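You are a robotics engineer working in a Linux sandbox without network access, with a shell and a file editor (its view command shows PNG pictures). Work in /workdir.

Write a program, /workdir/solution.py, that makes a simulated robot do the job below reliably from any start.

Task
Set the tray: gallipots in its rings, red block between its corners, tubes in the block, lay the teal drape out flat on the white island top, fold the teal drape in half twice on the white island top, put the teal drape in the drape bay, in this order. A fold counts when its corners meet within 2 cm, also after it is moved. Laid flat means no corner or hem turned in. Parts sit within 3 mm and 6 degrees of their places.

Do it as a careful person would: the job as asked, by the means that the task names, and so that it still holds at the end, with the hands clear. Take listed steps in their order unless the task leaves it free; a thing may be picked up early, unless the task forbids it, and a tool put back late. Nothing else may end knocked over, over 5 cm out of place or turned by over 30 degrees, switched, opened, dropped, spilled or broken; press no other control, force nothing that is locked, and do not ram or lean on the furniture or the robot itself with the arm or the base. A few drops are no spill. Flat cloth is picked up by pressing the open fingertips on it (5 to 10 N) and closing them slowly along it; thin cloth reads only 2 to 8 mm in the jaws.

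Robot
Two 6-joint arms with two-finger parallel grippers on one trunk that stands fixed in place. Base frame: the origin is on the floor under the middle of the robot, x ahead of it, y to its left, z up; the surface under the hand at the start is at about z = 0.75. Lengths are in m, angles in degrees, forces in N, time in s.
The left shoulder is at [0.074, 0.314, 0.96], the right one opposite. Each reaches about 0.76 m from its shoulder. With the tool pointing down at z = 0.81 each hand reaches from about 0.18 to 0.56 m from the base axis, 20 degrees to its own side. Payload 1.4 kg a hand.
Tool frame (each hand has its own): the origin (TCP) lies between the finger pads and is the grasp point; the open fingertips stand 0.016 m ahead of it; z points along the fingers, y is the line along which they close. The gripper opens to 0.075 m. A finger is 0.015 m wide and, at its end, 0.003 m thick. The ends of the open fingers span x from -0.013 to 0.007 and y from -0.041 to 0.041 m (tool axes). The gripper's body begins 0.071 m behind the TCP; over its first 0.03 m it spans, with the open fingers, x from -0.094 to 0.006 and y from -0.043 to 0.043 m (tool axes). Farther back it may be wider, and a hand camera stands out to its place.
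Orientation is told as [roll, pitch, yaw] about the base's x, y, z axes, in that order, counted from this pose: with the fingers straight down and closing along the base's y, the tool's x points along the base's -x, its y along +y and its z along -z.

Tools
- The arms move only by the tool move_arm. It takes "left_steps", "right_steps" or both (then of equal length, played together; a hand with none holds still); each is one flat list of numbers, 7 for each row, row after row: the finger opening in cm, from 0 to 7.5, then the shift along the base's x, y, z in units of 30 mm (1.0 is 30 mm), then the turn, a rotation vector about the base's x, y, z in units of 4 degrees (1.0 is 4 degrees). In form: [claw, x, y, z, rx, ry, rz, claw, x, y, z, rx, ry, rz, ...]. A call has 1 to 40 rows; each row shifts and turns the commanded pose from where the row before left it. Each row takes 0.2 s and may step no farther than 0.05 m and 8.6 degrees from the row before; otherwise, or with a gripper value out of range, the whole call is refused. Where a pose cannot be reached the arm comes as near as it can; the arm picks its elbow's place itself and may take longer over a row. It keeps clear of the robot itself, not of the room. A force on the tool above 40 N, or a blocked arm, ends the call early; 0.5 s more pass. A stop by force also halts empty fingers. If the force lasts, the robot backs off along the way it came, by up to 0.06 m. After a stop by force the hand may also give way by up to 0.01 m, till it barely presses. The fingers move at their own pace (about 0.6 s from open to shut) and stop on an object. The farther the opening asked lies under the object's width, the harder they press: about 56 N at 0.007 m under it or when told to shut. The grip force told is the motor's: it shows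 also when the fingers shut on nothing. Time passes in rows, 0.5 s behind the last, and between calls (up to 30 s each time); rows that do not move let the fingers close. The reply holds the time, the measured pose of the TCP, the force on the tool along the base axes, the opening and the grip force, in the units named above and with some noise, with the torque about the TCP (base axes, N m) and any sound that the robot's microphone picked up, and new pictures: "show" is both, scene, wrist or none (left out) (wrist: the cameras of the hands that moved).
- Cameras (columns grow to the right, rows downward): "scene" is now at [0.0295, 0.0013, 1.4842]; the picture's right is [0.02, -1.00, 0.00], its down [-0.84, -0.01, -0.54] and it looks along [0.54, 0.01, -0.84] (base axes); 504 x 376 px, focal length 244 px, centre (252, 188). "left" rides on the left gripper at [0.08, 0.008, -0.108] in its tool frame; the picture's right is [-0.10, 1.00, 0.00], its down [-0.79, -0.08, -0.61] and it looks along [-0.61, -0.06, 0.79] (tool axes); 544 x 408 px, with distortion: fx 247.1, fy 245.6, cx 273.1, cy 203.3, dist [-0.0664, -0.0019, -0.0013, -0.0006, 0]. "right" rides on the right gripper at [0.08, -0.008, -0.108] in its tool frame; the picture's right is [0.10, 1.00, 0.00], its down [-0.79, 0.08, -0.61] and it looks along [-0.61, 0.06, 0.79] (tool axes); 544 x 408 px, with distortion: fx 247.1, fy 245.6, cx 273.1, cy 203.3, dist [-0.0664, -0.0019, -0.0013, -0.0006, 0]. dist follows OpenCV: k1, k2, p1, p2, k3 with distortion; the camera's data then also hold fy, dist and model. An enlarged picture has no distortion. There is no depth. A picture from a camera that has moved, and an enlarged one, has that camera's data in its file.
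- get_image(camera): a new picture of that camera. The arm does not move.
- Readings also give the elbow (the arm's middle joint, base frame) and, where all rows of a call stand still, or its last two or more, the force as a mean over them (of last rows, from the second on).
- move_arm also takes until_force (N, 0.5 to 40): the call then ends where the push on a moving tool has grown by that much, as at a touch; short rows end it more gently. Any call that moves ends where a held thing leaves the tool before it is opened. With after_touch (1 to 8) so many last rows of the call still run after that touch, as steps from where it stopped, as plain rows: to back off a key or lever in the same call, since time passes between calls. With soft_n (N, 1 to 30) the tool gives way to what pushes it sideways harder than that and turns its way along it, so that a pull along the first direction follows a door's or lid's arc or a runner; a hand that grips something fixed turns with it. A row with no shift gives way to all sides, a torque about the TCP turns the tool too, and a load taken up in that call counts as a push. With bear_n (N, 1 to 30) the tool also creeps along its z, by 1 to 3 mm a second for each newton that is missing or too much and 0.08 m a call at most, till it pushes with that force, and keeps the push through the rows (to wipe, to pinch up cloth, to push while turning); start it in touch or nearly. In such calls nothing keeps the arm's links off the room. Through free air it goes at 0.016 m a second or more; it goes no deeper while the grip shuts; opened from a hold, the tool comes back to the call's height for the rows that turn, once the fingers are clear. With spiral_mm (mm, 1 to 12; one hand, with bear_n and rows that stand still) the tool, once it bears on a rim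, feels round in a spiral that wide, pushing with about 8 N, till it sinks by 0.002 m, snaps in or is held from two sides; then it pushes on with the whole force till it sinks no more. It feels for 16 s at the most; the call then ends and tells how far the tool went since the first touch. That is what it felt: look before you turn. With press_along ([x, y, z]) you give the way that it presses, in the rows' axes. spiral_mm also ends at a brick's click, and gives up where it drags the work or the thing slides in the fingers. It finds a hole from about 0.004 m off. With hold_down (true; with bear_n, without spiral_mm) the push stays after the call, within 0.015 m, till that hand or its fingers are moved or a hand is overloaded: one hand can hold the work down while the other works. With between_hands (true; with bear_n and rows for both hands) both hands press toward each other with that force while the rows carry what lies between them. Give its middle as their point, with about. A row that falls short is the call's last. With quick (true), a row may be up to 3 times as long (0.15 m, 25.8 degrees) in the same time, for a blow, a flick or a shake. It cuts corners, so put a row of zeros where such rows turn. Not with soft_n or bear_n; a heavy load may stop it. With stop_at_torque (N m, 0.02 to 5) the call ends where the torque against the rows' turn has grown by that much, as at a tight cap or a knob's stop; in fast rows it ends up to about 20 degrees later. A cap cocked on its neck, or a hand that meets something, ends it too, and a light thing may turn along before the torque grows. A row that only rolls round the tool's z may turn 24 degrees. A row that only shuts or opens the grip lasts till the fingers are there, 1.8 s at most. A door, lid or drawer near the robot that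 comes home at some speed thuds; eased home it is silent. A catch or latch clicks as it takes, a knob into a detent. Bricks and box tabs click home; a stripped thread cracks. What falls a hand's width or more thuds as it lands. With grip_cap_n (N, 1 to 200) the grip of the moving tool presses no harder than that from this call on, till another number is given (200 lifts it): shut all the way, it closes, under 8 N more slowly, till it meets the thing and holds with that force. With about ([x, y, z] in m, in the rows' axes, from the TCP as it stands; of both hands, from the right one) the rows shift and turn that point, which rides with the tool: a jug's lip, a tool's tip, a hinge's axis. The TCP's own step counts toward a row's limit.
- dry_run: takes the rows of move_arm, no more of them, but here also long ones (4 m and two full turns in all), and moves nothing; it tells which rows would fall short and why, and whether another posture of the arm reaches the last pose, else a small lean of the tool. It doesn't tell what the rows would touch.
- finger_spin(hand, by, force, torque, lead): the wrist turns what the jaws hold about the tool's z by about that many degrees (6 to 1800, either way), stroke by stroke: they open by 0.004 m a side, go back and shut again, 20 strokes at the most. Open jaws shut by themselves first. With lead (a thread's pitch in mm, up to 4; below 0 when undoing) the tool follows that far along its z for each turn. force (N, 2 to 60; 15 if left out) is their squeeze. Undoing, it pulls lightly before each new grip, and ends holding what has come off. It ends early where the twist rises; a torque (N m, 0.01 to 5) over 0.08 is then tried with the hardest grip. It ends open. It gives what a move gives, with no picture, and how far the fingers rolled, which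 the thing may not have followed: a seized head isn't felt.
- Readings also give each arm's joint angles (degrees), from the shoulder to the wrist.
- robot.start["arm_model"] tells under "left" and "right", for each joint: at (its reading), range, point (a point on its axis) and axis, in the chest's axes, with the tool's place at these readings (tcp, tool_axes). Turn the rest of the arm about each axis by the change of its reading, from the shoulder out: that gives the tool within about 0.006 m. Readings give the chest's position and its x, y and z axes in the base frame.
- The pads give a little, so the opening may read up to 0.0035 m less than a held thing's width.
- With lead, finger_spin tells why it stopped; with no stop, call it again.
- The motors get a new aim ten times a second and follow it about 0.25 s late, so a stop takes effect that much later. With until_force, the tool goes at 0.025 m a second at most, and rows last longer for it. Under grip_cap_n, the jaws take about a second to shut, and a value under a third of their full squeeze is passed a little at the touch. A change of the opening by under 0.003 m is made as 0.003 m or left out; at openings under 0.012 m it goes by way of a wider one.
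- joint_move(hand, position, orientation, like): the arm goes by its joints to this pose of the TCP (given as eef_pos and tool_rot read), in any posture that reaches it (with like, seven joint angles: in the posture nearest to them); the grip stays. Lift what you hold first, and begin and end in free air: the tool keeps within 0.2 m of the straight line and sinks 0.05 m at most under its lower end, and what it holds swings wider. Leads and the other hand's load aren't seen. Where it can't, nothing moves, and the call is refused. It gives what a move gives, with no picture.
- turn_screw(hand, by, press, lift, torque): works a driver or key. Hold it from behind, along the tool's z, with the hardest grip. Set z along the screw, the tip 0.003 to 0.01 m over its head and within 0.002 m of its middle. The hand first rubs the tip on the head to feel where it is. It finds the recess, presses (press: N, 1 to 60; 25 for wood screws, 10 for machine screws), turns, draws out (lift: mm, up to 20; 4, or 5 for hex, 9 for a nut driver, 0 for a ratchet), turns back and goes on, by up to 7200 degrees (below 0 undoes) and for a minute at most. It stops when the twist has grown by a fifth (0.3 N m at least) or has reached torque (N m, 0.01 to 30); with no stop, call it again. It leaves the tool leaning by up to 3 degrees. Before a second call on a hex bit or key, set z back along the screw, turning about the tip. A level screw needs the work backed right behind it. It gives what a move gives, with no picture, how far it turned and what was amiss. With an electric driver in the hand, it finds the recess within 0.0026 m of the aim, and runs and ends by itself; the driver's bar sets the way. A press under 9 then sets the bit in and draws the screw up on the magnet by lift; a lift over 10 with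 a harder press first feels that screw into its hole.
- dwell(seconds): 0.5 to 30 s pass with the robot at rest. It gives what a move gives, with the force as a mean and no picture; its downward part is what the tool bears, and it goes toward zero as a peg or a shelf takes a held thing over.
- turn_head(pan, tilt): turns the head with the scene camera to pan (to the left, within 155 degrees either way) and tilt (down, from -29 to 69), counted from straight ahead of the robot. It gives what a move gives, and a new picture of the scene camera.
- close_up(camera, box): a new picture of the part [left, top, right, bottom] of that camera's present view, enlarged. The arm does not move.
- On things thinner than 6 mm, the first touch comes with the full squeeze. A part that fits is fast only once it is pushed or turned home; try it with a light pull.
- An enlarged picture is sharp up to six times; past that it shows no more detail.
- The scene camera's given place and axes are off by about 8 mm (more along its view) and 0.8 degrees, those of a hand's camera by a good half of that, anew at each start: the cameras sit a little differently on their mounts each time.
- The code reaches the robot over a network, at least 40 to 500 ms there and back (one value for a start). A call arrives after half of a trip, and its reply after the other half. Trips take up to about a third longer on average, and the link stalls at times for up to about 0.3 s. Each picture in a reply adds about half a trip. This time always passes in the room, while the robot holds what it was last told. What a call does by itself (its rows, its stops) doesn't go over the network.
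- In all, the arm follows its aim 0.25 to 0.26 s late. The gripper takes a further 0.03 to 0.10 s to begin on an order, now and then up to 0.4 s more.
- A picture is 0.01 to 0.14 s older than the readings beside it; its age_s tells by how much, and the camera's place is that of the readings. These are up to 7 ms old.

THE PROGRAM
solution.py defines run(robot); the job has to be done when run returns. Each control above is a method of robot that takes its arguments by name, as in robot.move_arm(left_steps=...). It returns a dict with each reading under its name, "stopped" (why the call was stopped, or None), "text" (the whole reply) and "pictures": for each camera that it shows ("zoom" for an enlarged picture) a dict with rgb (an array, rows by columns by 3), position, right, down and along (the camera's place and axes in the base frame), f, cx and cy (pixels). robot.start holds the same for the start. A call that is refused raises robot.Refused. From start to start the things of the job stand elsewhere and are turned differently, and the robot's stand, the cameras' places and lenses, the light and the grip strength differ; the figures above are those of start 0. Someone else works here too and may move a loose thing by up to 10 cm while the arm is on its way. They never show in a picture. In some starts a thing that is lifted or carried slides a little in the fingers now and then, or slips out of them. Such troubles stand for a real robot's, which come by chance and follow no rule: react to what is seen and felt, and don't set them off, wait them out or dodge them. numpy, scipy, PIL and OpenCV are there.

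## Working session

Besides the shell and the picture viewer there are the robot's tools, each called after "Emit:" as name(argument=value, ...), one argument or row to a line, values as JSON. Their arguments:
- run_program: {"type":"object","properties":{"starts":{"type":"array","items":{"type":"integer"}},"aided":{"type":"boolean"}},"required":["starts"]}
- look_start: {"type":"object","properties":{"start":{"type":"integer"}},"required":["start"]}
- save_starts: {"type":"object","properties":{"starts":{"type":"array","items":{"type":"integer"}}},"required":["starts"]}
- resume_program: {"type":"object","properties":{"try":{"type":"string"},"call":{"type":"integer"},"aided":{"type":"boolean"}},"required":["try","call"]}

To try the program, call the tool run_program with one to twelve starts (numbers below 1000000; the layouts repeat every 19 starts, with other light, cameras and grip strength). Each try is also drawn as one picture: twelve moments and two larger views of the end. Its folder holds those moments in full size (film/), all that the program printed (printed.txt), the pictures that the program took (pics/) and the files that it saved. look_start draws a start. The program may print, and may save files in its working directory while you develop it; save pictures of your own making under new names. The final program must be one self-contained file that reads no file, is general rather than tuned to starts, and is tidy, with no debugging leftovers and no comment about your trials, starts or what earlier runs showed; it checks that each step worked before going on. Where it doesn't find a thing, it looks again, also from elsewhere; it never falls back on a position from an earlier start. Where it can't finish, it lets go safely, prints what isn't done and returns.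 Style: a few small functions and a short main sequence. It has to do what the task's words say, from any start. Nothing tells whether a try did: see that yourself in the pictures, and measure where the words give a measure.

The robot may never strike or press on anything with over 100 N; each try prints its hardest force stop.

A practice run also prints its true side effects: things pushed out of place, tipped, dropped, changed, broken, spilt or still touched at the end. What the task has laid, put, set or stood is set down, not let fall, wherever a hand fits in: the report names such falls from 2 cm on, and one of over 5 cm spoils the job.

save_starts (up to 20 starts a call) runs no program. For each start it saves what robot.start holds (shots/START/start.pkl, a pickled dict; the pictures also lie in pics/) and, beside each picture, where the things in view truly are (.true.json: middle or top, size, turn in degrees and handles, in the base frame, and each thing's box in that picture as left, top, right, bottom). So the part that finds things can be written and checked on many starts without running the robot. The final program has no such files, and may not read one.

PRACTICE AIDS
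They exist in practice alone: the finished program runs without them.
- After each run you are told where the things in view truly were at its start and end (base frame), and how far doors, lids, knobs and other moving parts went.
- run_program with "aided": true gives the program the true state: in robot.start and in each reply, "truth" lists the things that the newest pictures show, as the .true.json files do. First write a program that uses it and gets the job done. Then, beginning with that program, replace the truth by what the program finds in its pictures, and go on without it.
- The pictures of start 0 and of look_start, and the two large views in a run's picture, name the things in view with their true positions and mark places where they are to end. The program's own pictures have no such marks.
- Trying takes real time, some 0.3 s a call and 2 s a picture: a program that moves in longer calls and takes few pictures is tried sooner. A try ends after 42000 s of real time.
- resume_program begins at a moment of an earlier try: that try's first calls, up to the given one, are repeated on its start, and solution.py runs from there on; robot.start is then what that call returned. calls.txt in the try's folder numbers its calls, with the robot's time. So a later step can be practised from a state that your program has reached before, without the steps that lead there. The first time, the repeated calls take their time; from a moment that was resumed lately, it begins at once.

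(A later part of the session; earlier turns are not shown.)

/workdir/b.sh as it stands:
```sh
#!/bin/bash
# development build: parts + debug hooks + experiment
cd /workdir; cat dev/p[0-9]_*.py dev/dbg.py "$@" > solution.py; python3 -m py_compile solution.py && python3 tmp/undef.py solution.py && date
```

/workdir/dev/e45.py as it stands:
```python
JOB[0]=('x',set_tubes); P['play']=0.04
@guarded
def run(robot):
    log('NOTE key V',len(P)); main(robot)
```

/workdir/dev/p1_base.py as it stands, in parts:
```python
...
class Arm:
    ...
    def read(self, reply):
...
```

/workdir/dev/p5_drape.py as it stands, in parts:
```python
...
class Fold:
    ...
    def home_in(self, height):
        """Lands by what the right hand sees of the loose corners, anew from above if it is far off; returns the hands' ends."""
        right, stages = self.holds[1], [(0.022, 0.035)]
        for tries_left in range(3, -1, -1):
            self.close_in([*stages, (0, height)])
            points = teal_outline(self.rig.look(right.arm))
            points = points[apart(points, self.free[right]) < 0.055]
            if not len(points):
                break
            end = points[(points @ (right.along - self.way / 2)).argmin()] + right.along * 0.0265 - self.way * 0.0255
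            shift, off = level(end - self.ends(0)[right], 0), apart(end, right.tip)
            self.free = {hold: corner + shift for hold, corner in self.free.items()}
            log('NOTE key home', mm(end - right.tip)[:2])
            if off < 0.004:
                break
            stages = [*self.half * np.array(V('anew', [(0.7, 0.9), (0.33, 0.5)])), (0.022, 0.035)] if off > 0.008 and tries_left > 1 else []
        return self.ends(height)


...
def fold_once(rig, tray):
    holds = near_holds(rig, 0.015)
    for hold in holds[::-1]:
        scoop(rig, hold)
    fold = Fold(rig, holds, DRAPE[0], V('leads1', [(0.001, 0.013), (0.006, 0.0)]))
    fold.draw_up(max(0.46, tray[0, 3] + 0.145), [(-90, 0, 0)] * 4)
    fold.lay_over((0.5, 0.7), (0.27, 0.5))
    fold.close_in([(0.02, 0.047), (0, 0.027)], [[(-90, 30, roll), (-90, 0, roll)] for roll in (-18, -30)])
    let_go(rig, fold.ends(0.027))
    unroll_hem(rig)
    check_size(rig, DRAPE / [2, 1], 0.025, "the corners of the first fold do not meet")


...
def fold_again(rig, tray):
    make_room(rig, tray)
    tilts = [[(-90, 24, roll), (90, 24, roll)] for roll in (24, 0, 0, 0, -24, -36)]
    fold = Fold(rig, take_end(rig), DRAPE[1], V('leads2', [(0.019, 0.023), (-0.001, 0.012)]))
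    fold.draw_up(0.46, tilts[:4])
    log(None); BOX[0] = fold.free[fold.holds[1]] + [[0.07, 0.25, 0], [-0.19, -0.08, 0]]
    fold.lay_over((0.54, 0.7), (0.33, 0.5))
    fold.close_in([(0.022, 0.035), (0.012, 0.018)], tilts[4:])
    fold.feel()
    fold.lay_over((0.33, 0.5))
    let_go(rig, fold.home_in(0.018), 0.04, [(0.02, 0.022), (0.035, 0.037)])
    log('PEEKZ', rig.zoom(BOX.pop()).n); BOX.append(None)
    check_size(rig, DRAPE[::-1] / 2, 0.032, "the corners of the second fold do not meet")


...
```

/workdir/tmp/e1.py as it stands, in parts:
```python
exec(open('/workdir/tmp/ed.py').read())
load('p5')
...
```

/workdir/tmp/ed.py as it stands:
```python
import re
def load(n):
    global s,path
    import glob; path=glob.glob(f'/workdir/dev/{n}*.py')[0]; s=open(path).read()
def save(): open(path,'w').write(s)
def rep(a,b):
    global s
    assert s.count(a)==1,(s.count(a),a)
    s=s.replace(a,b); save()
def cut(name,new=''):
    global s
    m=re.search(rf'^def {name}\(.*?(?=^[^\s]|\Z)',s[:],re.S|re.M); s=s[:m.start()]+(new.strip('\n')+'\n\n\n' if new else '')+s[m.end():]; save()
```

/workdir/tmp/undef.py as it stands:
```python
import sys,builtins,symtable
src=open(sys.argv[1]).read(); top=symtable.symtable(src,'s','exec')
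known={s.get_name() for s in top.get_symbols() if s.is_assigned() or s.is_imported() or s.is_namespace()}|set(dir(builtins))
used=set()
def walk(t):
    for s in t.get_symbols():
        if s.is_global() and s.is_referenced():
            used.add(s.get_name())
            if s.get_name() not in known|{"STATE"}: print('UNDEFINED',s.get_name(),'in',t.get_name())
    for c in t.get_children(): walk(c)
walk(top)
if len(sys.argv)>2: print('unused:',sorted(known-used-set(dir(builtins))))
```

View /workdir/tmp/m.png

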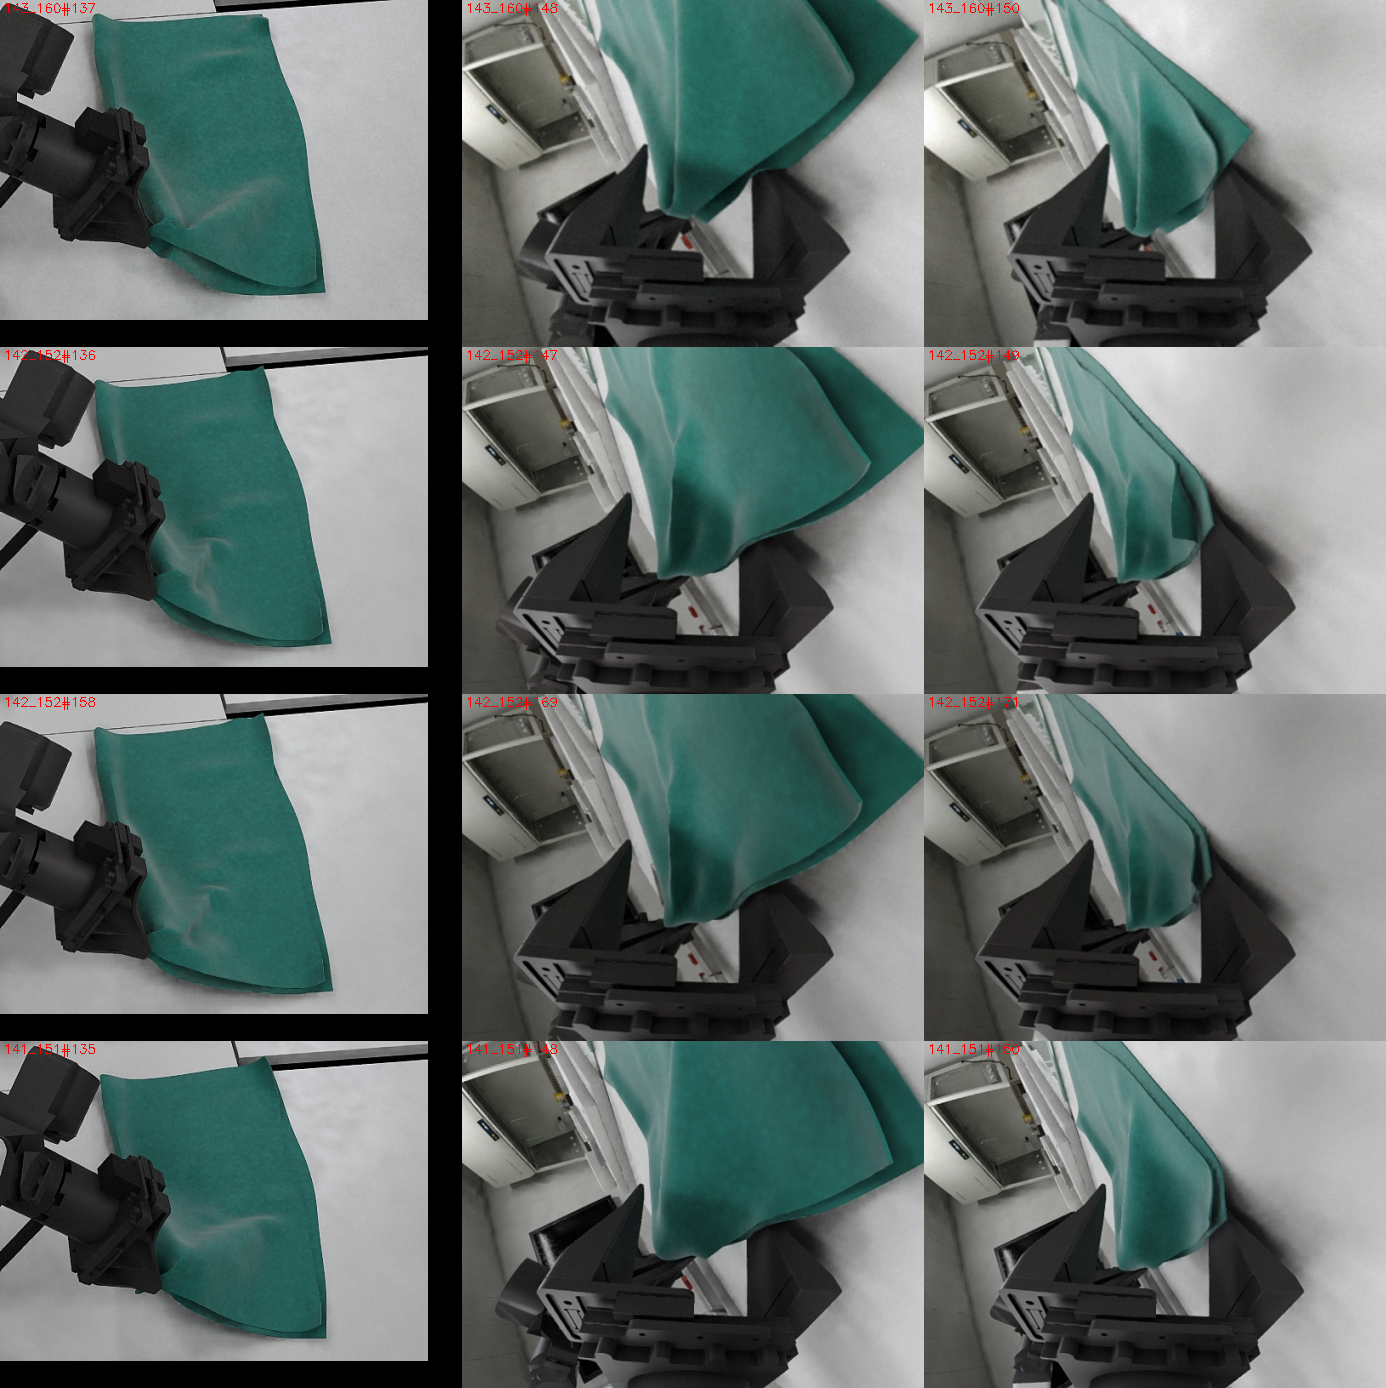

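```bash
cd /workdir && cat > tmp/e.py <<'E'
exec(open('tmp/ed.py').read())
load('p5')
rep("right.along * 0.0265 - self.way * 0.0255","(right.along - self.way) * 0.0265")
rep("[(0.019, 0.023), (-0.001, 0.012)]","[(0.019, 0.024), (-0.001, 0.013)]")
rep("[(0.001, 0.013), (0.006, 0.0)]","[(0.001, 0.013), (0.006, -0.0025)]")
E
python3 tmp/e.py; ./b.sh dev/d0.py dev/e45.py
```

```text
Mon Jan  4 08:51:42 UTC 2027
```

Emit:
run_program(
  starts=[161,162,163,164,165,166,167,168,151,152,157,160],
  aided=true,
)

```text
start 161: the program ran to its end; ended at 450 s after 270 calls; force stops 0; side effects: none; picture: runs/144_start161/film.png
truly, at the start (base frame, m): steel gallipot middle [0.295, 0.306, 0.765], turned -78.0 degrees; steel gallipot middle [0.361, 0.283, 0.765], turned -91.0 degrees; red tube block middle [0.435, 0.279, 0.764], turned -99.0 degrees; flushing tube middle [0.529, 0.255, 0.794], turned -75.0 degrees; flushing tube middle [0.571, 0.266, 0.794], turned -75.0 degrees; teal drape middle [0.462, -0.344, 0.756], its own corners [[0.314, -0.248, 0.751], [0.423, -0.584, 0.751], [0.583, -0.43, 0.751], [0.482, -0.108, 0.751]], 48% lying open; white island top top [0.475, -0.265, 0.75], turned -90.0 degrees; drape bay top [0.486, 0.08, 0.754], turned -90.0 degrees; transfer tray middle [0.428, 0.08, 0.76], turned -90.0 degrees; island labels drawer middle [0.36, 0.015, 0.617], slid to 0.0 (shut 0.0, open 0.361); white tube stand middle [0.55, 0.261, 0.763], turned -75.0 degrees
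truly, at the end (base frame, m): steel gallipot middle [0.295, 0.306, 0.765], turned -78.0 degrees; steel gallipot middle [0.361, 0.283, 0.765], turned -91.0 degrees; red tube block middle [0.435, 0.279, 0.764], turned -99.0 degrees; flushing tube middle [0.529, 0.255, 0.794], turned -75.0 degrees; flushing tube middle [0.571, 0.266, 0.794], turned -75.0 degrees; teal drape middle [0.487, 0.085, 0.76], its own corners [[0.564, -0.016, 0.756], [0.573, -0.022, 0.756], [0.565, -0.015, 0.761], [0.559, -0.018, 0.755]], 26% lying open; white island top top [0.475, -0.265, 0.75], turned -90.0 degrees; drape bay top [0.486, 0.08, 0.754], turned -90.0 degrees; island denuding drawer middle [0.36, -0.595, 0.617], slid to 0.0 (shut 0.0, open 0.361)
truly, parts that move: island labels drawer slides from 0 (shut) to 361 (open) mm: 0 at the start, 0 to 0 on the way, 0 at the end; island denuding drawer slides from 0 (shut) to 361 (open) mm: 0 at the start, 0 to 0 on the way, 0 at the end; island blocks drawer slides from 0 (shut) to 361 (open) mm: 0 at the start, 0 to 0 on the way, 0 at the end; island third cable flap turns from 0 (shut) to 95 (open) degrees: -0 at the start, -0 to -0 on the way, -0 at the end; island fourth cable flap turns from 0 (shut) to 95 (open) degrees: -0 at the start, -0 to -0 on the way, -0 at the end

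start 162: the program ran to its end; ended at 522 s after 265 calls; force stops 0; side effects: none; picture: runs/144_start162/film.png
truly, at the start (base frame, m): steel gallipot middle [0.323, 0.312, 0.765], turned 144.0 degrees; steel gallipot middle [0.421, 0.3, 0.765], turned -82.0 degrees; red tube block middle [0.497, 0.337, 0.764], turned -100.0 degrees; flushing tube middle [0.571, 0.342, 0.794], turned -99.0 degrees; flushing tube middle [0.615, 0.335, 0.794], turned -99.0 degrees; teal drape middle [0.485, -0.261, 0.756], its own corners [[0.338, -0.164, 0.751], [0.444, -0.501, 0.751], [0.605, -0.347, 0.751], [0.507, -0.026, 0.751]], 47% lying open; white island top top [0.525, -0.215, 0.75], turned -90.0 degrees; drape bay top [0.536, 0.13, 0.754], turned -90.0 degrees; transfer tray middle [0.478, 0.13, 0.76], turned -90.0 degrees; island labels drawer middle [0.41, 0.065, 0.617], slid to 0.0 (shut 0.0, open 0.361); white tube stand middle [0.593, 0.339, 0.763], turned -99.0 degrees
truly, at the end (base frame, m): steel gallipot middle [0.323, 0.312, 0.765], turned 144.0 degrees; steel gallipot middle [0.421, 0.3, 0.765], turned -82.0 degrees; red tube block middle [0.497, 0.337, 0.764], turned -100.0 degrees; flushing tube middle [0.571, 0.342, 0.794], turned -99.0 degrees; flushing tube middle [0.615, 0.335, 0.794], turned -99.0 degrees; teal drape middle [0.547, 0.148, 0.759], its own corners [[0.647, 0.056, 0.757], [0.653, 0.061, 0.757], [0.639, 0.063, 0.762], [0.641, 0.063, 0.755]], 26% lying open; white island top top [0.525, -0.215, 0.75], turned -90.0 degrees; drape bay top [0.536, 0.13, 0.754], turned -90.0 degrees; island denuding drawer middle [0.41, -0.545, 0.617], slid to 0.0 (shut 0.0, open 0.361)
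truly, parts that move: island labels drawer slides from 0 (shut) to 361 (open) mm: 0 at the start, 0 to 0 on the way, 0 at the end; island denuding drawer slides from 0 (shut) to 361 (open) mm: 0 at the start, 0 to 0 on the way, 0 at the end; island tissue drawer slides from 0 (shut) to 361 (open) mm: 0 at the start, 0 to 0 on the way, 0 at the end; island blocks drawer slides from 0 (shut) to 361 (open) mm: 0 at the start, 0 to 0 on the way, 0 at the end; island third cable flap turns from 0 (shut) to 95 (open) degrees: -0 at the start, -0 to -0 on the way, -0 at the end; island fourth cable flap turns from 0 (shut) to 95 (open) degrees: -0 at the start, -0 to -0 on the way, -0 at the end
Stopped because the drape does not lie within its bay. Not done: put the drape in its bay.

start 163: the program ran to its end; ended at 458 s after 269 calls; force stops 0; side effects: none; picture: runs/144_start163/film.png
truly, at the start (base frame, m): steel gallipot middle [0.26, 0.421, 0.765], turned 161.0 degrees; steel gallipot middle [0.35, 0.411, 0.765], turned -94.0 degrees; red tube block middle [0.465, 0.419, 0.764], turned 109.0 degrees; flushing tube middle [0.581, 0.422, 0.794], turned -111.0 degrees; flushing tube middle [0.623, 0.407, 0.794], turned -111.0 degrees; teal drape middle [0.469, -0.171, 0.756], its own corners [[0.376, -0.021, 0.751], [0.332, -0.371, 0.751], [0.543, -0.3, 0.751], [0.587, 0.035, 0.751]], 47% lying open; white island top top [0.475, -0.115, 0.75], turned -90.0 degrees; drape bay top [0.486, 0.23, 0.754], turned -90.0 degrees; transfer tray middle [0.428, 0.23, 0.76], turned -90.0 degrees; island labels drawer middle [0.36, 0.165, 0.617], slid to 0.0 (shut 0.0, open 0.361); white tube stand middle [0.602, 0.414, 0.763], turned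 -111.0 degrees
truly, at the end (base frame, m): steel gallipot middle [0.26, 0.421, 0.765], turned 161.0 degrees; steel gallipot middle [0.35, 0.411, 0.765], turned -94.0 degrees; red tube block middle [0.465, 0.419, 0.764], turned 109.0 degrees; flushing tube middle [0.581, 0.422, 0.794], turned -111.0 degrees; flushing tube middle [0.623, 0.407, 0.794], turned -111.0 degrees; teal drape middle [0.487, 0.229, 0.759], its own corners [[0.56, 0.125, 0.757], [0.567, 0.118, 0.757], [0.556, 0.12, 0.76], [0.568, 0.133, 0.755]], 26% lying open; white island top top [0.475, -0.115, 0.75], turned -90.0 degrees; drape bay top [0.486, 0.23, 0.754], turned -90.0 degrees; yellow carry incubator lid middle [0.329, -0.855, 0.913], turned to -0.0 degrees (shut 0.0, open 95.0); island denuding drawer middle [0.36, -0.445, 0.617], slid to 0.0 (shut 0.0, open 0.361); yellow carry incubator middle [0.34, -0.855, 0.838], turned 90.0 degrees; yellow carry incubator power switch middle [0.472, -0.793, 0.807], turned to -11.0 degrees (shut -11.0, open 11.0); yellow carry incubator latch middle [0.447, -0.855, 0.933], turned to 0.0 degrees (shut 0.0, open 90.0); transfer tray middle [0.428, 0.23, 0.76], turned -90.0 degrees
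truly, parts that move: island labels drawer slides from 0 (shut) to 361 (open) mm: 0 at the start, 0 to 0 on the way, 0 at the end; yellow carry incubator lid turns from 0 (shut) to 95 (open) degrees: -0 at the start, -0 to -0 on the way, -0 at the end; island denuding drawer slides from 0 (shut) to 361 (open) mm: 0 at the start, 0 to 0 on the way, 0 at the end; yellow carry incubator latch turns from 0 (shut) to 90 (open) degrees: 0 at the start, 0 to 0 on the way, 0 at the end; island tissue drawer slides from 0 (shut) to 361 (open) mm: 0 at the start, 0 to 0 on the way, 0 at the end; island fourth cable flap turns from 0 (shut) to 95 (open) degrees: -0 at the start, -0 to -0 on the way, -0 at the end; yellow carry incubator power switch turns from -11 (shut) to 11 (open) degrees: -11 at the start, -11 to -11 on the way, -11 at the end; island blocks drawer slides from 0 (shut) to 361 (open) mm: 0 at the start, 0 to 0 on the way, 0 at the end

start 164: the program ran to its end; ended at 496 s after 264 calls; force stops 0; side effects: none; picture: runs/144_start164/film.png
truly, at the start (base frame, m): steel gallipot middle [0.283, 0.428, 0.765], turned 62.0 degrees; steel gallipot middle [0.395, 0.436, 0.765], turned -93.0 degrees; red tube block middle [0.462, 0.448, 0.764], turned -90.0 degrees; flushing tube middle [0.583, 0.406, 0.794], turned -89.0 degrees; flushing tube middle [0.627, 0.407, 0.794], turned -89.0 degrees; teal drape middle [0.436, -0.18, 0.756], its own corners [[0.328, -0.041, 0.751], [0.319, -0.394, 0.751], [0.522, -0.301, 0.751], [0.532, 0.036, 0.751]], 48% lying open; white island top top [0.475, -0.115, 0.75], turned -90.0 degrees; drape bay top [0.486, 0.23, 0.754], turned -90.0 degrees; transfer tray middle [0.428, 0.23,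 0.76], turned -90.0 degrees; island labels drawer middle [0.36, 0.165, 0.617], slid to 0.0 (shut 0.0, open 0.361)
truly, at the end (base frame, m): steel gallipot middle [0.283, 0.428, 0.765], turned 62.0 degrees; steel gallipot middle [0.395, 0.436, 0.765], turned -93.0 degrees; red tube block middle [0.462, 0.448, 0.764], turned -90.0 degrees; flushing tube middle [0.583, 0.406, 0.794], turned -89.0 degrees; flushing tube middle [0.627, 0.407, 0.794], turned -89.0 degrees; teal drape middle [0.49, 0.237, 0.76], its own corners [[0.572, 0.13, 0.757], [0.582, 0.145, 0.758], [0.57, 0.138, 0.76], [0.575, 0.138, 0.755]], 25% lying open; white island top top [0.475, -0.115, 0.75], turned -90.0 degrees; drape bay top [0.486, 0.23, 0.754], turned -90.0 degrees; yellow carry incubator lid middle [0.329, -0.855, 0.913], turned to -0.0 degrees (shut 0.0, open 95.0); yellow carry incubator middle [0.34, -0.855, 0.838], turned 90.0 degrees; island denuding drawer middle [0.36, -0.445, 0.617], slid to 0.0 (shut 0.0, open 0.361); transfer tray middle [0.428, 0.23, 0.76], turned -90.0 degrees; yellow carry incubator power switch middle [0.472, -0.793, 0.807], turned to -11.0 degrees (shut -11.0, open 11.0); yellow carry incubator latch middle [0.447, -0.855, 0.933], turned to 0.0 degrees (shut 0.0, open 90.0)
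truly, parts that move: island labels drawer slides from 0 (shut) to 361 (open) mm: 0 at the start, 0 to 0 on the way, 0 at the end; island denuding drawer slides from 0 (shut) to 361 (open) mm: 0 at the start, 0 to 0 on the way, 0 at the end; yellow carry incubator lid turns from 0 (shut) to 95 (open) degrees: -0 at the start, -0 to -0 on the way, -0 at the end; yellow carry incubator latch turns from 0 (shut) to 90 (open) degrees: 0 at the start, 0 to 0 on the way, 0 at the end; island tissue drawer slides from 0 (shut) to 361 (open) mm: 0 at the start, 0 to 0 on the way, 0 at the end; island blocks drawer slides from 0 (shut) to 361 (open) mm: 0 at the start, 0 to 0 on the way, 0 at the end; island fourth cable flap turns from 0 (shut) to 95 (open) degrees: -0 at the start, -0 to -0 on the way, -0 at the end; island third cable flap turns from 0 (shut) to 95 (open) degrees: -0 at the start, -0 to -0 on the way, -0 at the end

start 165: the program ran to its end; ended at 536 s after 272 calls; force stops 0; side effects: none; picture: runs/144_start165/film.png
truly, at the start (base frame, m): steel gallipot middle [0.247, 0.454, 0.765], turned 100.0 degrees; steel gallipot middle [0.361, 0.408, 0.765], turned -108.0 degrees; red tube block middle [0.432, 0.428, 0.764], turned -86.0 degrees; flushing tube middle [0.516, 0.416, 0.794], turned -62.0 degrees; flushing tube middle [0.555, 0.437, 0.794], turned -62.0 degrees; teal drape middle [0.36, -0.146, 0.756], its own corners [[0.237, -0.018, 0.751], [0.267, -0.37, 0.751], [0.458, -0.257, 0.751], [0.432, 0.08, 0.751]], 47% lying open; white island top top [0.475, -0.115, 0.75], turned -90.0 degrees; drape bay top [0.486, 0.23, 0.754], turned -90.0 degrees; transfer tray middle [0.428, 0.23, 0.76], turned -90.0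 degrees; island labels drawer middle [0.36, 0.165, 0.617], slid to 0.0 (shut 0.0, open 0.361); white tube stand middle [0.535, 0.427, 0.763], turned -62.0 degrees
truly, at the end (base frame, m): steel gallipot middle [0.247, 0.454, 0.765], turned 100.0 degrees; steel gallipot middle [0.361, 0.408, 0.765], turned -108.0 degrees; red tube block middle [0.432, 0.428, 0.764], turned -86.0 degrees; flushing tube middle [0.516, 0.416, 0.794], turned -62.0 degrees; flushing tube middle [0.555, 0.437, 0.794], turned -62.0 degrees; teal drape middle [0.488, 0.238, 0.759], its own corners [[0.578, 0.138, 0.757], [0.579, 0.139, 0.758], [0.568, 0.143, 0.761], [0.575, 0.142, 0.755]], 26% lying open; white island top top [0.475, -0.115, 0.75], turned -90.0 degrees; drape bay top [0.486, 0.23, 0.754], turned -90.0 degrees; yellow carry incubator lid middle [0.329, -0.855, 0.913], turned to -0.0 degrees (shut 0.0, open 95.0); island denuding drawer middle [0.36, -0.445, 0.617], slid to 0.0 (shut 0.0, open 0.361); yellow carry incubator middle [0.34, -0.855, 0.838], turned 90.0 degrees; yellow carry incubator power switch middle [0.472, -0.793, 0.807], turned to -11.0 degrees (shut -11.0, open 11.0); yellow carry incubator latch middle [0.447, -0.855, 0.933], turned to 0.0 degrees (shut 0.0, open 90.0); white tube stand middle [0.535, 0.427, 0.763], turned -62.0 degrees; transfer tray middle [0.428, 0.23, 0.76], turned -90.0 degrees
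truly, parts that move: island labels drawer slides from 0 (shut) to 361 (open) mm: 0 at the start, 0 to 0 on the way, 0 at the end; island denuding drawer slides from 0 (shut) to 361 (open) mm: 0 at the start, 0 to 0 on the way, 0 at the end; yellow carry incubator lid turns from 0 (shut) to 95 (open) degrees: -0 at the start, -0 to -0 on the way, -0 at the end; yellow carry incubator latch turns from 0 (shut) to 90 (open) degrees: 0 at the start, 0 to 0 on the way, 0 at the end; island tissue drawer slides from 0 (shut) to 361 (open) mm: 0 at the start, 0 to 0 on the way, 0 at the end; island blocks drawer slides from 0 (shut) to 361 (open) mm: 0 at the start, 0 to 0 on the way, 0 at the end; island fourth cable flap turns from 0 (shut) to 95 (open) degrees: -0 at the start, -0 to -0 on the way, -0 at the end; island third cable flap turns from 0 (shut) to 95 (open) degrees: -0 at the start, -0 to -0 on the way, -0 at the end

start 166: the program ran to its end; ended at 548 s after 263 calls; force stops 0; side effects: none; picture: runs/144_start166/film.png
truly, at the start (base frame, m): steel gallipot middle [0.297, 0.261, 0.765], turned -72.0 degrees; steel gallipot middle [0.381, 0.255, 0.765], turned 105.0 degrees; red tube block middle [0.491, 0.275, 0.764], turned -83.0 degrees; flushing tube middle [0.564, 0.294, 0.794], turned -93.0 degrees; flushing tube middle [0.608, 0.292, 0.794], turned -93.0 degrees; teal drape middle [0.379, -0.332, 0.756], its own corners [[0.26, -0.202, 0.751], [0.279, -0.554, 0.751], [0.473, -0.445, 0.751], [0.458, -0.109, 0.751]], 47% lying open; white island top top [0.475, -0.265, 0.75], turned -90.0 degrees; drape bay top [0.486, 0.08, 0.754], turned -90.0 degrees; transfer tray middle [0.428, 0.08, 0.76], turned -90.0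 degrees; island labels drawer middle [0.36, 0.015, 0.617], slid to 0.0 (shut 0.0, open 0.361); white tube stand middle [0.586, 0.293, 0.763], turned -93.0 degrees
truly, at the end (base frame, m): steel gallipot middle [0.297, 0.261, 0.765], turned -72.0 degrees; steel gallipot middle [0.381, 0.255, 0.765], turned 105.0 degrees; red tube block middle [0.491, 0.275, 0.764], turned -83.0 degrees; flushing tube middle [0.564, 0.294, 0.794], turned -93.0 degrees; flushing tube middle [0.608, 0.292, 0.794], turned -93.0 degrees; teal drape middle [0.487, 0.095, 0.761], its own corners [[0.572, -0.005, 0.756], [0.579, 0.003, 0.757], [0.574, -0.001, 0.76], [0.571, -0.006, 0.755]], 25% lying open; white island top top [0.475, -0.265, 0.75], turned -90.0 degrees; drape bay top [0.486, 0.08, 0.754], turned -90.0 degrees; island denuding drawer middle [0.36, -0.595, 0.617], slid to 0.0 (shut 0.0, open 0.361)
truly, parts that move: island labels drawer slides from 0 (shut) to 361 (open) mm: 0 at the start, 0 to 0 on the way, 0 at the end; island denuding drawer slides from 0 (shut) to 361 (open) mm: 0 at the start, 0 to 0 on the way, 0 at the end; island tissue drawer slides from 0 (shut) to 361 (open) mm: 0 at the start, 0 to 0 on the way, 0 at the end; island blocks drawer slides from 0 (shut) to 361 (open) mm: 0 at the start, 0 to 0 on the way, 0 at the end; island fourth cable flap turns from 0 (shut) to 95 (open) degrees: -0 at the start, -0 to -0 on the way, -0 at the end; island third cable flap turns from 0 (shut) to 95 (open) degrees: -0 at the start, -0 to -0 on the way, -0 at the end

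start 167: the program ran to its end; ended at 475 s after 267 calls; force stops 0; side effects: none; picture: runs/144_start167/film.png
truly, at the start (base frame, m): steel gallipot middle [0.284, 0.257, 0.765], turned -91.0 degrees; steel gallipot middle [0.36, 0.287, 0.765], turned 32.0 degrees; red tube block middle [0.437, 0.266, 0.764], turned -104.0 degrees; flushing tube middle [0.498, 0.283, 0.794], turned -99.0 degrees; flushing tube middle [0.542, 0.276, 0.794], turned -99.0 degrees; teal drape middle [0.414, -0.339, 0.756], its own corners [[0.265, -0.245, 0.751], [0.379, -0.579, 0.751], [0.537, -0.422, 0.751], [0.43, -0.102, 0.751]], 48% lying open; white island top top [0.475, -0.265, 0.75], turned -90.0 degrees; drape bay top [0.486, 0.08, 0.754], turned -90.0 degrees; transfer tray middle [0.428, 0.08, 0.76], turned -90.0 degrees; white tube stand middle [0.52, 0.279, 0.763], turned -99.0 degrees; island labels drawer middle [0.36, 0.015, 0.617], slid to 0.0 (shut 0.0, open 0.361)
truly, at the end (base frame, m): steel gallipot middle [0.284, 0.257, 0.765], turned -91.0 degrees; steel gallipot middle [0.36, 0.287, 0.765], turned 32.0 degrees; red tube block middle [0.437, 0.266, 0.764], turned -104.0 degrees; flushing tube middle [0.498, 0.283, 0.794], turned -99.0 degrees; flushing tube middle [0.542, 0.276, 0.794], turned -99.0 degrees; teal drape middle [0.486, 0.084, 0.76], its own corners [[0.566, -0.017, 0.756], [0.573, -0.02, 0.757], [0.562, -0.02, 0.76], [0.564, -0.019, 0.755]], 26% lying open; white island top top [0.475, -0.265, 0.75], turned -90.0 degrees; drape bay top [0.486, 0.08, 0.754], turned -90.0 degrees; island denuding drawer middle [0.36, -0.595, 0.617], slid to 0.0 (shut 0.0, open 0.361)
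truly, parts that move: island labels drawer slides from 0 (shut) to 361 (open) mm: 0 at the start, 0 to 0 on the way, 0 at the end; island denuding drawer slides from 0 (shut) to 361 (open) mm: 0 at the start, 0 to 0 on the way, 0 at the end; island blocks drawer slides from 0 (shut) to 361 (open) mm: 0 at the start, 0 to 0 on the way, 0 at the end; island third cable flap turns from 0 (shut) to 95 (open) degrees: -0 at the start, -0 to -0 on the way, -0 at the end; island fourth cable flap turns from 0 (shut) to 95 (open) degrees: -0 at the start, -0 to -0 on the way, -0 at the end

start 168: the program ran to its end; ended at 595 s after 280 calls; force stops 0; side effects: none; picture: runs/144_start168/film.png
truly, at the start (base frame, m): steel gallipot middle [0.262, 0.363, 0.765], turned -61.0 degrees; steel gallipot middle [0.371, 0.385, 0.765], turned -90.0 degrees; red tube block middle [0.444, 0.384, 0.764], turned -98.0 degrees; flushing tube middle [0.533, 0.353, 0.794], turned -83.0 degrees; flushing tube middle [0.577, 0.358, 0.794], turned -83.0 degrees; teal drape middle [0.407, -0.274, 0.756], its own corners [[0.333, -0.114, 0.751], [0.246, -0.456, 0.751], [0.464, -0.411, 0.751], [0.549, -0.084, 0.751]], 48% lying open; white island top top [0.475, -0.165, 0.75], turned -90.0 degrees; drape bay top [0.486, 0.18, 0.754], turned -90.0 degrees; transfer tray middle [0.428, 0.18, 0.76], turned -90.0 degrees; white tube stand middle [0.555, 0.356, 0.763], turned -83.0 degrees; island labels drawer middle [0.36, 0.115, 0.617], slid to 0.0 (shut 0.0, open 0.361)
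truly, at the end (base frame, m): steel gallipot middle [0.262, 0.363, 0.765], turned -61.0 degrees; steel gallipot middle [0.371, 0.385, 0.765], turned -90.0 degrees; red tube block middle [0.444, 0.384, 0.764], turned -98.0 degrees; flushing tube middle [0.533, 0.353, 0.794], turned -83.0 degrees; flushing tube middle [0.577, 0.358, 0.794], turned -83.0 degrees; teal drape middle [0.467, 0.174, 0.76], its own corners [[0.538, 0.069, 0.757], [0.528, 0.068, 0.76], [0.516, 0.055, 0.777], [0.531, 0.07, 0.755]], 26% lying open; white island top top [0.475, -0.165, 0.75], turned -90.0 degrees; drape bay top [0.486, 0.18, 0.754], turned -90.0 degrees; island denuding drawer middle [0.36, -0.495, 0.617], slid to 0.0 (shut 0.0, open 0.361); yellow carry incubator lid middle [0.329, -0.905, 0.913], turned to -0.0 degrees (shut 0.0, open 95.0); yellow carry incubator middle [0.34, -0.905, 0.838], turned 90.0 degrees; yellow carry incubator power switch middle [0.472, -0.843, 0.807], turned to -11.0 degrees (shut -11.0, open 11.0)
truly, parts that move: island labels drawer slides from 0 (shut) to 361 (open) mm: 0 at the start, 0 to 0 on the way, 0 at the end; island denuding drawer slides from 0 (shut) to 361 (open) mm: 0 at the start, 0 to 0 on the way, 0 at the end; yellow carry incubator lid turns from 0 (shut) to 95 (open) degrees: -0 at the start, -0 to -0 on the way, -0 at the end; island tissue drawer slides from 0 (shut) to 361 (open) mm: 0 at the start, 0 to 0 on the way, 0 at the end; island blocks drawer slides from 0 (shut) to 361 (open) mm: 0 at the start, 0 to 0 on the way, 0 at the end; yellow carry incubator latch turns from 0 (shut) to 90 (open) degrees: 0 at the start, 0 to 0 on the way, 0 at the end; island fourth cable flap turns from 0 (shut) to 95 (open) degrees: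 -0 at the start, -0 to -0 on the way, -0 at the end; island third cable flap turns from 0 (shut) to 95 (open) degrees: -0 at the start, -0 to -0 on the way, -0 at the end

start 151: the program ran to its end; ended at 444 s after 267 calls; force stops 0; side effects: none; picture: runs/144_start151/film.png
truly, at the start (base frame, m): steel gallipot middle [0.264, 0.394, 0.765], turned 2.0 degrees; steel gallipot middle [0.339, 0.383, 0.765], turned -96.0 degrees; red tube block middle [0.463, 0.364, 0.764], turned -113.0 degrees; flushing tube middle [0.559, 0.379, 0.794], turned -73.0 degrees; flushing tube middle [0.601, 0.392, 0.794], turned -73.0 degrees; teal drape middle [0.411, -0.253, 0.756], its own corners [[0.267, -0.152, 0.751], [0.363, -0.491, 0.751], [0.529, -0.342, 0.751], [0.439, -0.018, 0.751]], 48% lying open; white island top top [0.475, -0.165, 0.75], turned -90.0 degrees; drape bay top [0.486, 0.18, 0.754], turned -90.0 degrees; transfer tray middle [0.428, 0.18, 0.76], turned -90.0 degrees; island labels drawer middle [0.36, 0.115, 0.617], slid to 0.0 (shut 0.0, open 0.361)
truly, at the end (base frame, m): steel gallipot middle [0.264, 0.394, 0.765], turned 2.0 degrees; steel gallipot middle [0.339, 0.383, 0.765], turned -96.0 degrees; red tube block middle [0.463, 0.364, 0.764], turned -113.0 degrees; flushing tube middle [0.559, 0.379, 0.794], turned -73.0 degrees; flushing tube middle [0.601, 0.392, 0.794], turned -73.0 degrees; teal drape middle [0.494, 0.191, 0.759], its own corners [[0.593, 0.097, 0.757], [0.595, 0.104, 0.757], [0.581, 0.102, 0.76], [0.587, 0.097, 0.755]], 26% lying open; white island top top [0.475, -0.165, 0.75], turned -90.0 degrees; drape bay top [0.486, 0.18, 0.754], turned -90.0 degrees; island denuding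 drawer middle [0.36, -0.495, 0.617], slid to 0.0 (shut 0.0, open 0.361); yellow carry incubator lid middle [0.329, -0.905, 0.913], turned to -0.0 degrees (shut 0.0, open 95.0); yellow carry incubator middle [0.34, -0.905, 0.838], turned 90.0 degrees
truly, parts that move: island labels drawer slides from 0 (shut) to 361 (open) mm: 0 at the start, 0 to 0 on the way, 0 at the end; island denuding drawer slides from 0 (shut) to 361 (open) mm: 0 at the start, 0 to 0 on the way, 0 at the end; yellow carry incubator lid turns from 0 (shut) to 95 (open) degrees: -0 at the start, -0 to -0 on the way, -0 at the end; island tissue drawer slides from 0 (shut) to 361 (open) mm: 0 at the start, 0 to 0 on the way, 0 at the end; island blocks drawer slides from 0 (shut) to 361 (open) mm: 0 at the start, 0 to 0 on the way, 0 at the end; island fourth cable flap turns from 0 (shut) to 95 (open) degrees: -0 at the start, -0 to -0 on the way, -0 at the end; island third cable flap turns from 0 (shut) to 95 (open) degrees: -0 at the start, -0 to -0 on the way, -0 at the end

start 152: the program ran to its end; ended at 437 s after 264 calls; force stops 0; side effects: none; picture: runs/144_start152/film.png
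truly, at the start (base frame, m): steel gallipot middle [0.287, 0.375, 0.765], turned -32.0 degrees; steel gallipot middle [0.36, 0.375, 0.765], turned -90.0 degrees; red tube block middle [0.425, 0.362, 0.764], turned -100.0 degrees; flushing tube middle [0.519, 0.37, 0.794], turned -107.0 degrees; flushing tube middle [0.561, 0.357, 0.794], turned -107.0 degrees; teal drape middle [0.434, -0.245, 0.756], its own corners [[0.354, -0.088, 0.751], [0.28, -0.433, 0.751], [0.496, -0.38, 0.751], [0.569, -0.05, 0.751]], 48% lying open; white island top top [0.475, -0.165, 0.75], turned -90.0 degrees; drape bay top [0.486, 0.18, 0.754], turned -90.0 degrees; transfer tray middle [0.428, 0.18, 0.76], turned -90.0 degrees; island labels drawer middle [0.36, 0.115, 0.617], slid to 0.0 (shut 0.0, open 0.361); white tube stand middle [0.54, 0.363, 0.763], turned -107.0 degrees
truly, at the end (base frame, m): steel gallipot middle [0.287, 0.375, 0.765], turned -32.0 degrees; steel gallipot middle [0.36, 0.375, 0.765], turned -90.0 degrees; red tube block middle [0.425, 0.362, 0.764], turned -100.0 degrees; flushing tube middle [0.519, 0.37, 0.794], turned -107.0 degrees; flushing tube middle [0.561, 0.357, 0.794], turned -107.0 degrees; teal drape middle [0.479, 0.194, 0.759], its own corners [[0.558, 0.095, 0.756], [0.557, 0.084, 0.757], [0.549, 0.085, 0.76], [0.554, 0.091, 0.755]], 26% lying open; white island top top [0.475, -0.165, 0.75], turned -90.0 degrees; drape bay top [0.486, 0.18, 0.754], turned -90.0 degrees; island denuding drawer middle [0.36, -0.495, 0.617], slid to 0.0 (shut 0.0, open 0.361); yellow carry incubator lid middle [0.329, -0.905, 0.913], turned to -0.0 degrees (shut 0.0, open 95.0); yellow carry incubator middle [0.34, -0.905, 0.838], turned 90.0 degrees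; white tube stand middle [0.54, 0.363, 0.763], turned -107.0 degrees; yellow carry incubator power switch middle [0.472, -0.843, 0.807], turned to -11.0 degrees (shut -11.0, open 11.0)
truly, parts that move: island labels drawer slides from 0 (shut) to 361 (open) mm: 0 at the start, 0 to 0 on the way, 0 at the end; island denuding drawer slides from 0 (shut) to 361 (open) mm: 0 at the start, 0 to 0 on the way, 0 at the end; yellow carry incubator lid turns from 0 (shut) to 95 (open) degrees: -0 at the start, -0 to -0 on the way, -0 at the end; island tissue drawer slides from 0 (shut) to 361 (open) mm: 0 at the start, 0 to 0 on the way, 0 at the end; yellow carry incubator power switch turns from -11 (shut) to 11 (open) degrees: -11 at the start, -11 to -11 on the way, -11 at the end; island fourth cable flap turns from 0 (shut) to 95 (open) degrees: -0 at the start, -0 to -0 on the way, -0 at the end; island blocks drawer slides from 0 (shut) to 361 (open) mm: 0 at the start, 0 to 0 on the way, 0 at the end; island third cable flap turns from 0 (shut) to 95 (open) degrees: -0 at the start, -0 to -0 on the way, -0 at the end

start 157: the program ran to its end; ended at 560 s after 276 calls; force stops 0; side effects: none; picture: runs/144_start157/film.png
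truly, at the start (base frame, m): steel gallipot middle [0.297, 0.436, 0.765], turned -108.0 degrees; steel gallipot middle [0.391, 0.409, 0.765], turned -100.0 degrees; red tube block middle [0.505, 0.425, 0.764], turned -90.0 degrees; flushing tube middle [0.578, 0.427, 0.794], turned -68.0 degrees; flushing tube middle [0.619, 0.443, 0.794], turned -68.0 degrees; teal drape middle [0.461, -0.187, 0.756], its own corners [[0.399, -0.021, 0.751], [0.286, -0.355, 0.751], [0.508, -0.327, 0.751], [0.617, -0.009, 0.751]], 48% lying open; white island top top [0.525, -0.115, 0.75], turned -90.0 degrees; drape bay top [0.536, 0.23, 0.754], turned -90.0 degrees; transfer tray middle [0.478, 0.23, 0.76], turned -90.0 degrees; white tube stand middle [0.599, 0.435, 0.763], turned -68.0 degrees; island labels drawer middle [0.41, 0.165, 0.617], slid to 0.0 (shut 0.0, open 0.361)
truly, at the end (base frame, m): steel gallipot middle [0.297, 0.436, 0.765], turned -108.0 degrees; steel gallipot middle [0.391, 0.409, 0.765], turned -100.0 degrees; red tube block middle [0.505, 0.425, 0.764], turned -90.0 degrees; flushing tube middle [0.578, 0.427, 0.794], turned -68.0 degrees; flushing tube middle [0.619, 0.443, 0.794], turned -68.0 degrees; teal drape middle [0.541, 0.233, 0.761], its own corners [[0.629, 0.14, 0.757], [0.622, 0.128, 0.755], [0.615, 0.124, 0.758], [0.625, 0.142, 0.755]], 25% lying open; white island top top [0.525, -0.115, 0.75], turned -90.0 degrees; drape bay top [0.536, 0.23, 0.754], turned -90.0 degrees; yellow carry incubator lid middle [0.379, -0.855, 0.913], turned to -0.0 degrees (shut 0.0, open 95.0); island denuding drawer middle [0.41, -0.445, 0.617], slid to 0.0 (shut 0.0, open 0.361); yellow carry incubator middle [0.39, -0.855, 0.838], turned 90.0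 degrees
truly, parts that move: island labels drawer slides from 0 (shut) to 361 (open) mm: 0 at the start, 0 to 0 on the way, 0 at the end; yellow carry incubator lid turns from 0 (shut) to 95 (open) degrees: -0 at the start, -0 to -0 on the way, -0 at the end; island denuding drawer slides from 0 (shut) to 361 (open) mm: 0 at the start, 0 to 0 on the way, 0 at the end; island tissue drawer slides from 0 (shut) to 361 (open) mm: 0 at the start, 0 to 0 on the way, 0 at the end; island fourth cable flap turns from 0 (shut) to 95 (open) degrees: -0 at the start, -0 to -0 on the way, -0 at the end; island blocks drawer slides from 0 (shut) to 361 (open) mm: 0 at the start, 0 to 0 on the way, 0 at the end; island third cable flap turns from 0 (shut) to 95 (open) degrees: -0 at the start, -0 to -0 on the way, -0 at the end

start 160: the program ran to its end; ended at 494 s after 262 calls; force stops 0; side effects: none; picture: runs/144_start160/film.png
truly, at the start (base frame, m): steel gallipot middle [0.248, 0.361, 0.765], turned -91.0 degrees; steel gallipot middle [0.371, 0.371, 0.765], turned -70.0 degrees; red tube block middle [0.494, 0.393, 0.764], turned -120.0 degrees; flushing tube middle [0.58, 0.377, 0.794], turned -67.0 degrees; flushing tube middle [0.621, 0.395, 0.794], turned -67.0 degrees; teal drape middle [0.418, -0.247, 0.756], its own corners [[0.322, -0.099, 0.751], [0.283, -0.45, 0.751], [0.492, -0.375, 0.751], [0.533, -0.041, 0.751]], 48% lying open; white island top top [0.475, -0.165, 0.75], turned -90.0 degrees; drape bay top [0.486, 0.18, 0.754], turned -90.0 degrees; transfer tray middle [0.428, 0.18, 0.76], turned -90.0 degrees; island labels drawer middle [0.36, 0.115, 0.617], slid to 0.0 (shut 0.0, open 0.361); white tube stand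 middle [0.6, 0.386, 0.763], turned -67.0 degrees
truly, at the end (base frame, m): steel gallipot middle [0.248, 0.361, 0.765], turned -91.0 degrees; steel gallipot middle [0.371, 0.371, 0.765], turned -70.0 degrees; red tube block middle [0.494, 0.393, 0.764], turned -120.0 degrees; flushing tube middle [0.58, 0.377, 0.794], turned -67.0 degrees; flushing tube middle [0.621, 0.395, 0.794], turned -67.0 degrees; teal drape middle [0.482, 0.19, 0.76], its own corners [[0.568, 0.09, 0.757], [0.569, 0.091, 0.758], [0.558, 0.088, 0.76], [0.568, 0.092, 0.755]], 25% lying open; white island top top [0.475, -0.165, 0.75], turned -90.0 degrees; drape bay top [0.486, 0.18, 0.754], turned -90.0 degrees; island denuding drawer middle [0.36, -0.495, 0.617], slid to 0.0 (shut 0.0, open 0.361); yellow carry incubator lid middle [0.329, -0.905, 0.913], turned to -0.0 degrees (shut 0.0, open 95.0); yellow carry incubator middle [0.34, -0.905, 0.838], turned 90.0 degrees
truly, parts that move: island labels drawer slides from 0 (shut) to 361 (open) mm: 0 at the start, 0 to 0 on the way, 0 at the end; island denuding drawer slides from 0 (shut) to 361 (open) mm: 0 at the start, 0 to 0 on the way, 0 at the end; yellow carry incubator lid turns from 0 (shut) to 95 (open) degrees: -0 at the start, -0 to -0 on the way, -0 at the end; island tissue drawer slides from 0 (shut) to 361 (open) mm: 0 at the start, 0 to 0 on the way, 0 at the end; island blocks drawer slides from 0 (shut) to 361 (open) mm: 0 at the start, 0 to 0 on the way, 0 at the end; island fourth cable flap turns from 0 (shut) to 95 (open) degrees: -0 at the start, -0 to -0 on the way, -0 at the end; island third cable flap turns from 0 (shut) to 95 (open) degrees: -0 at the start, -0 to -0 on the way, -0 at the end
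```

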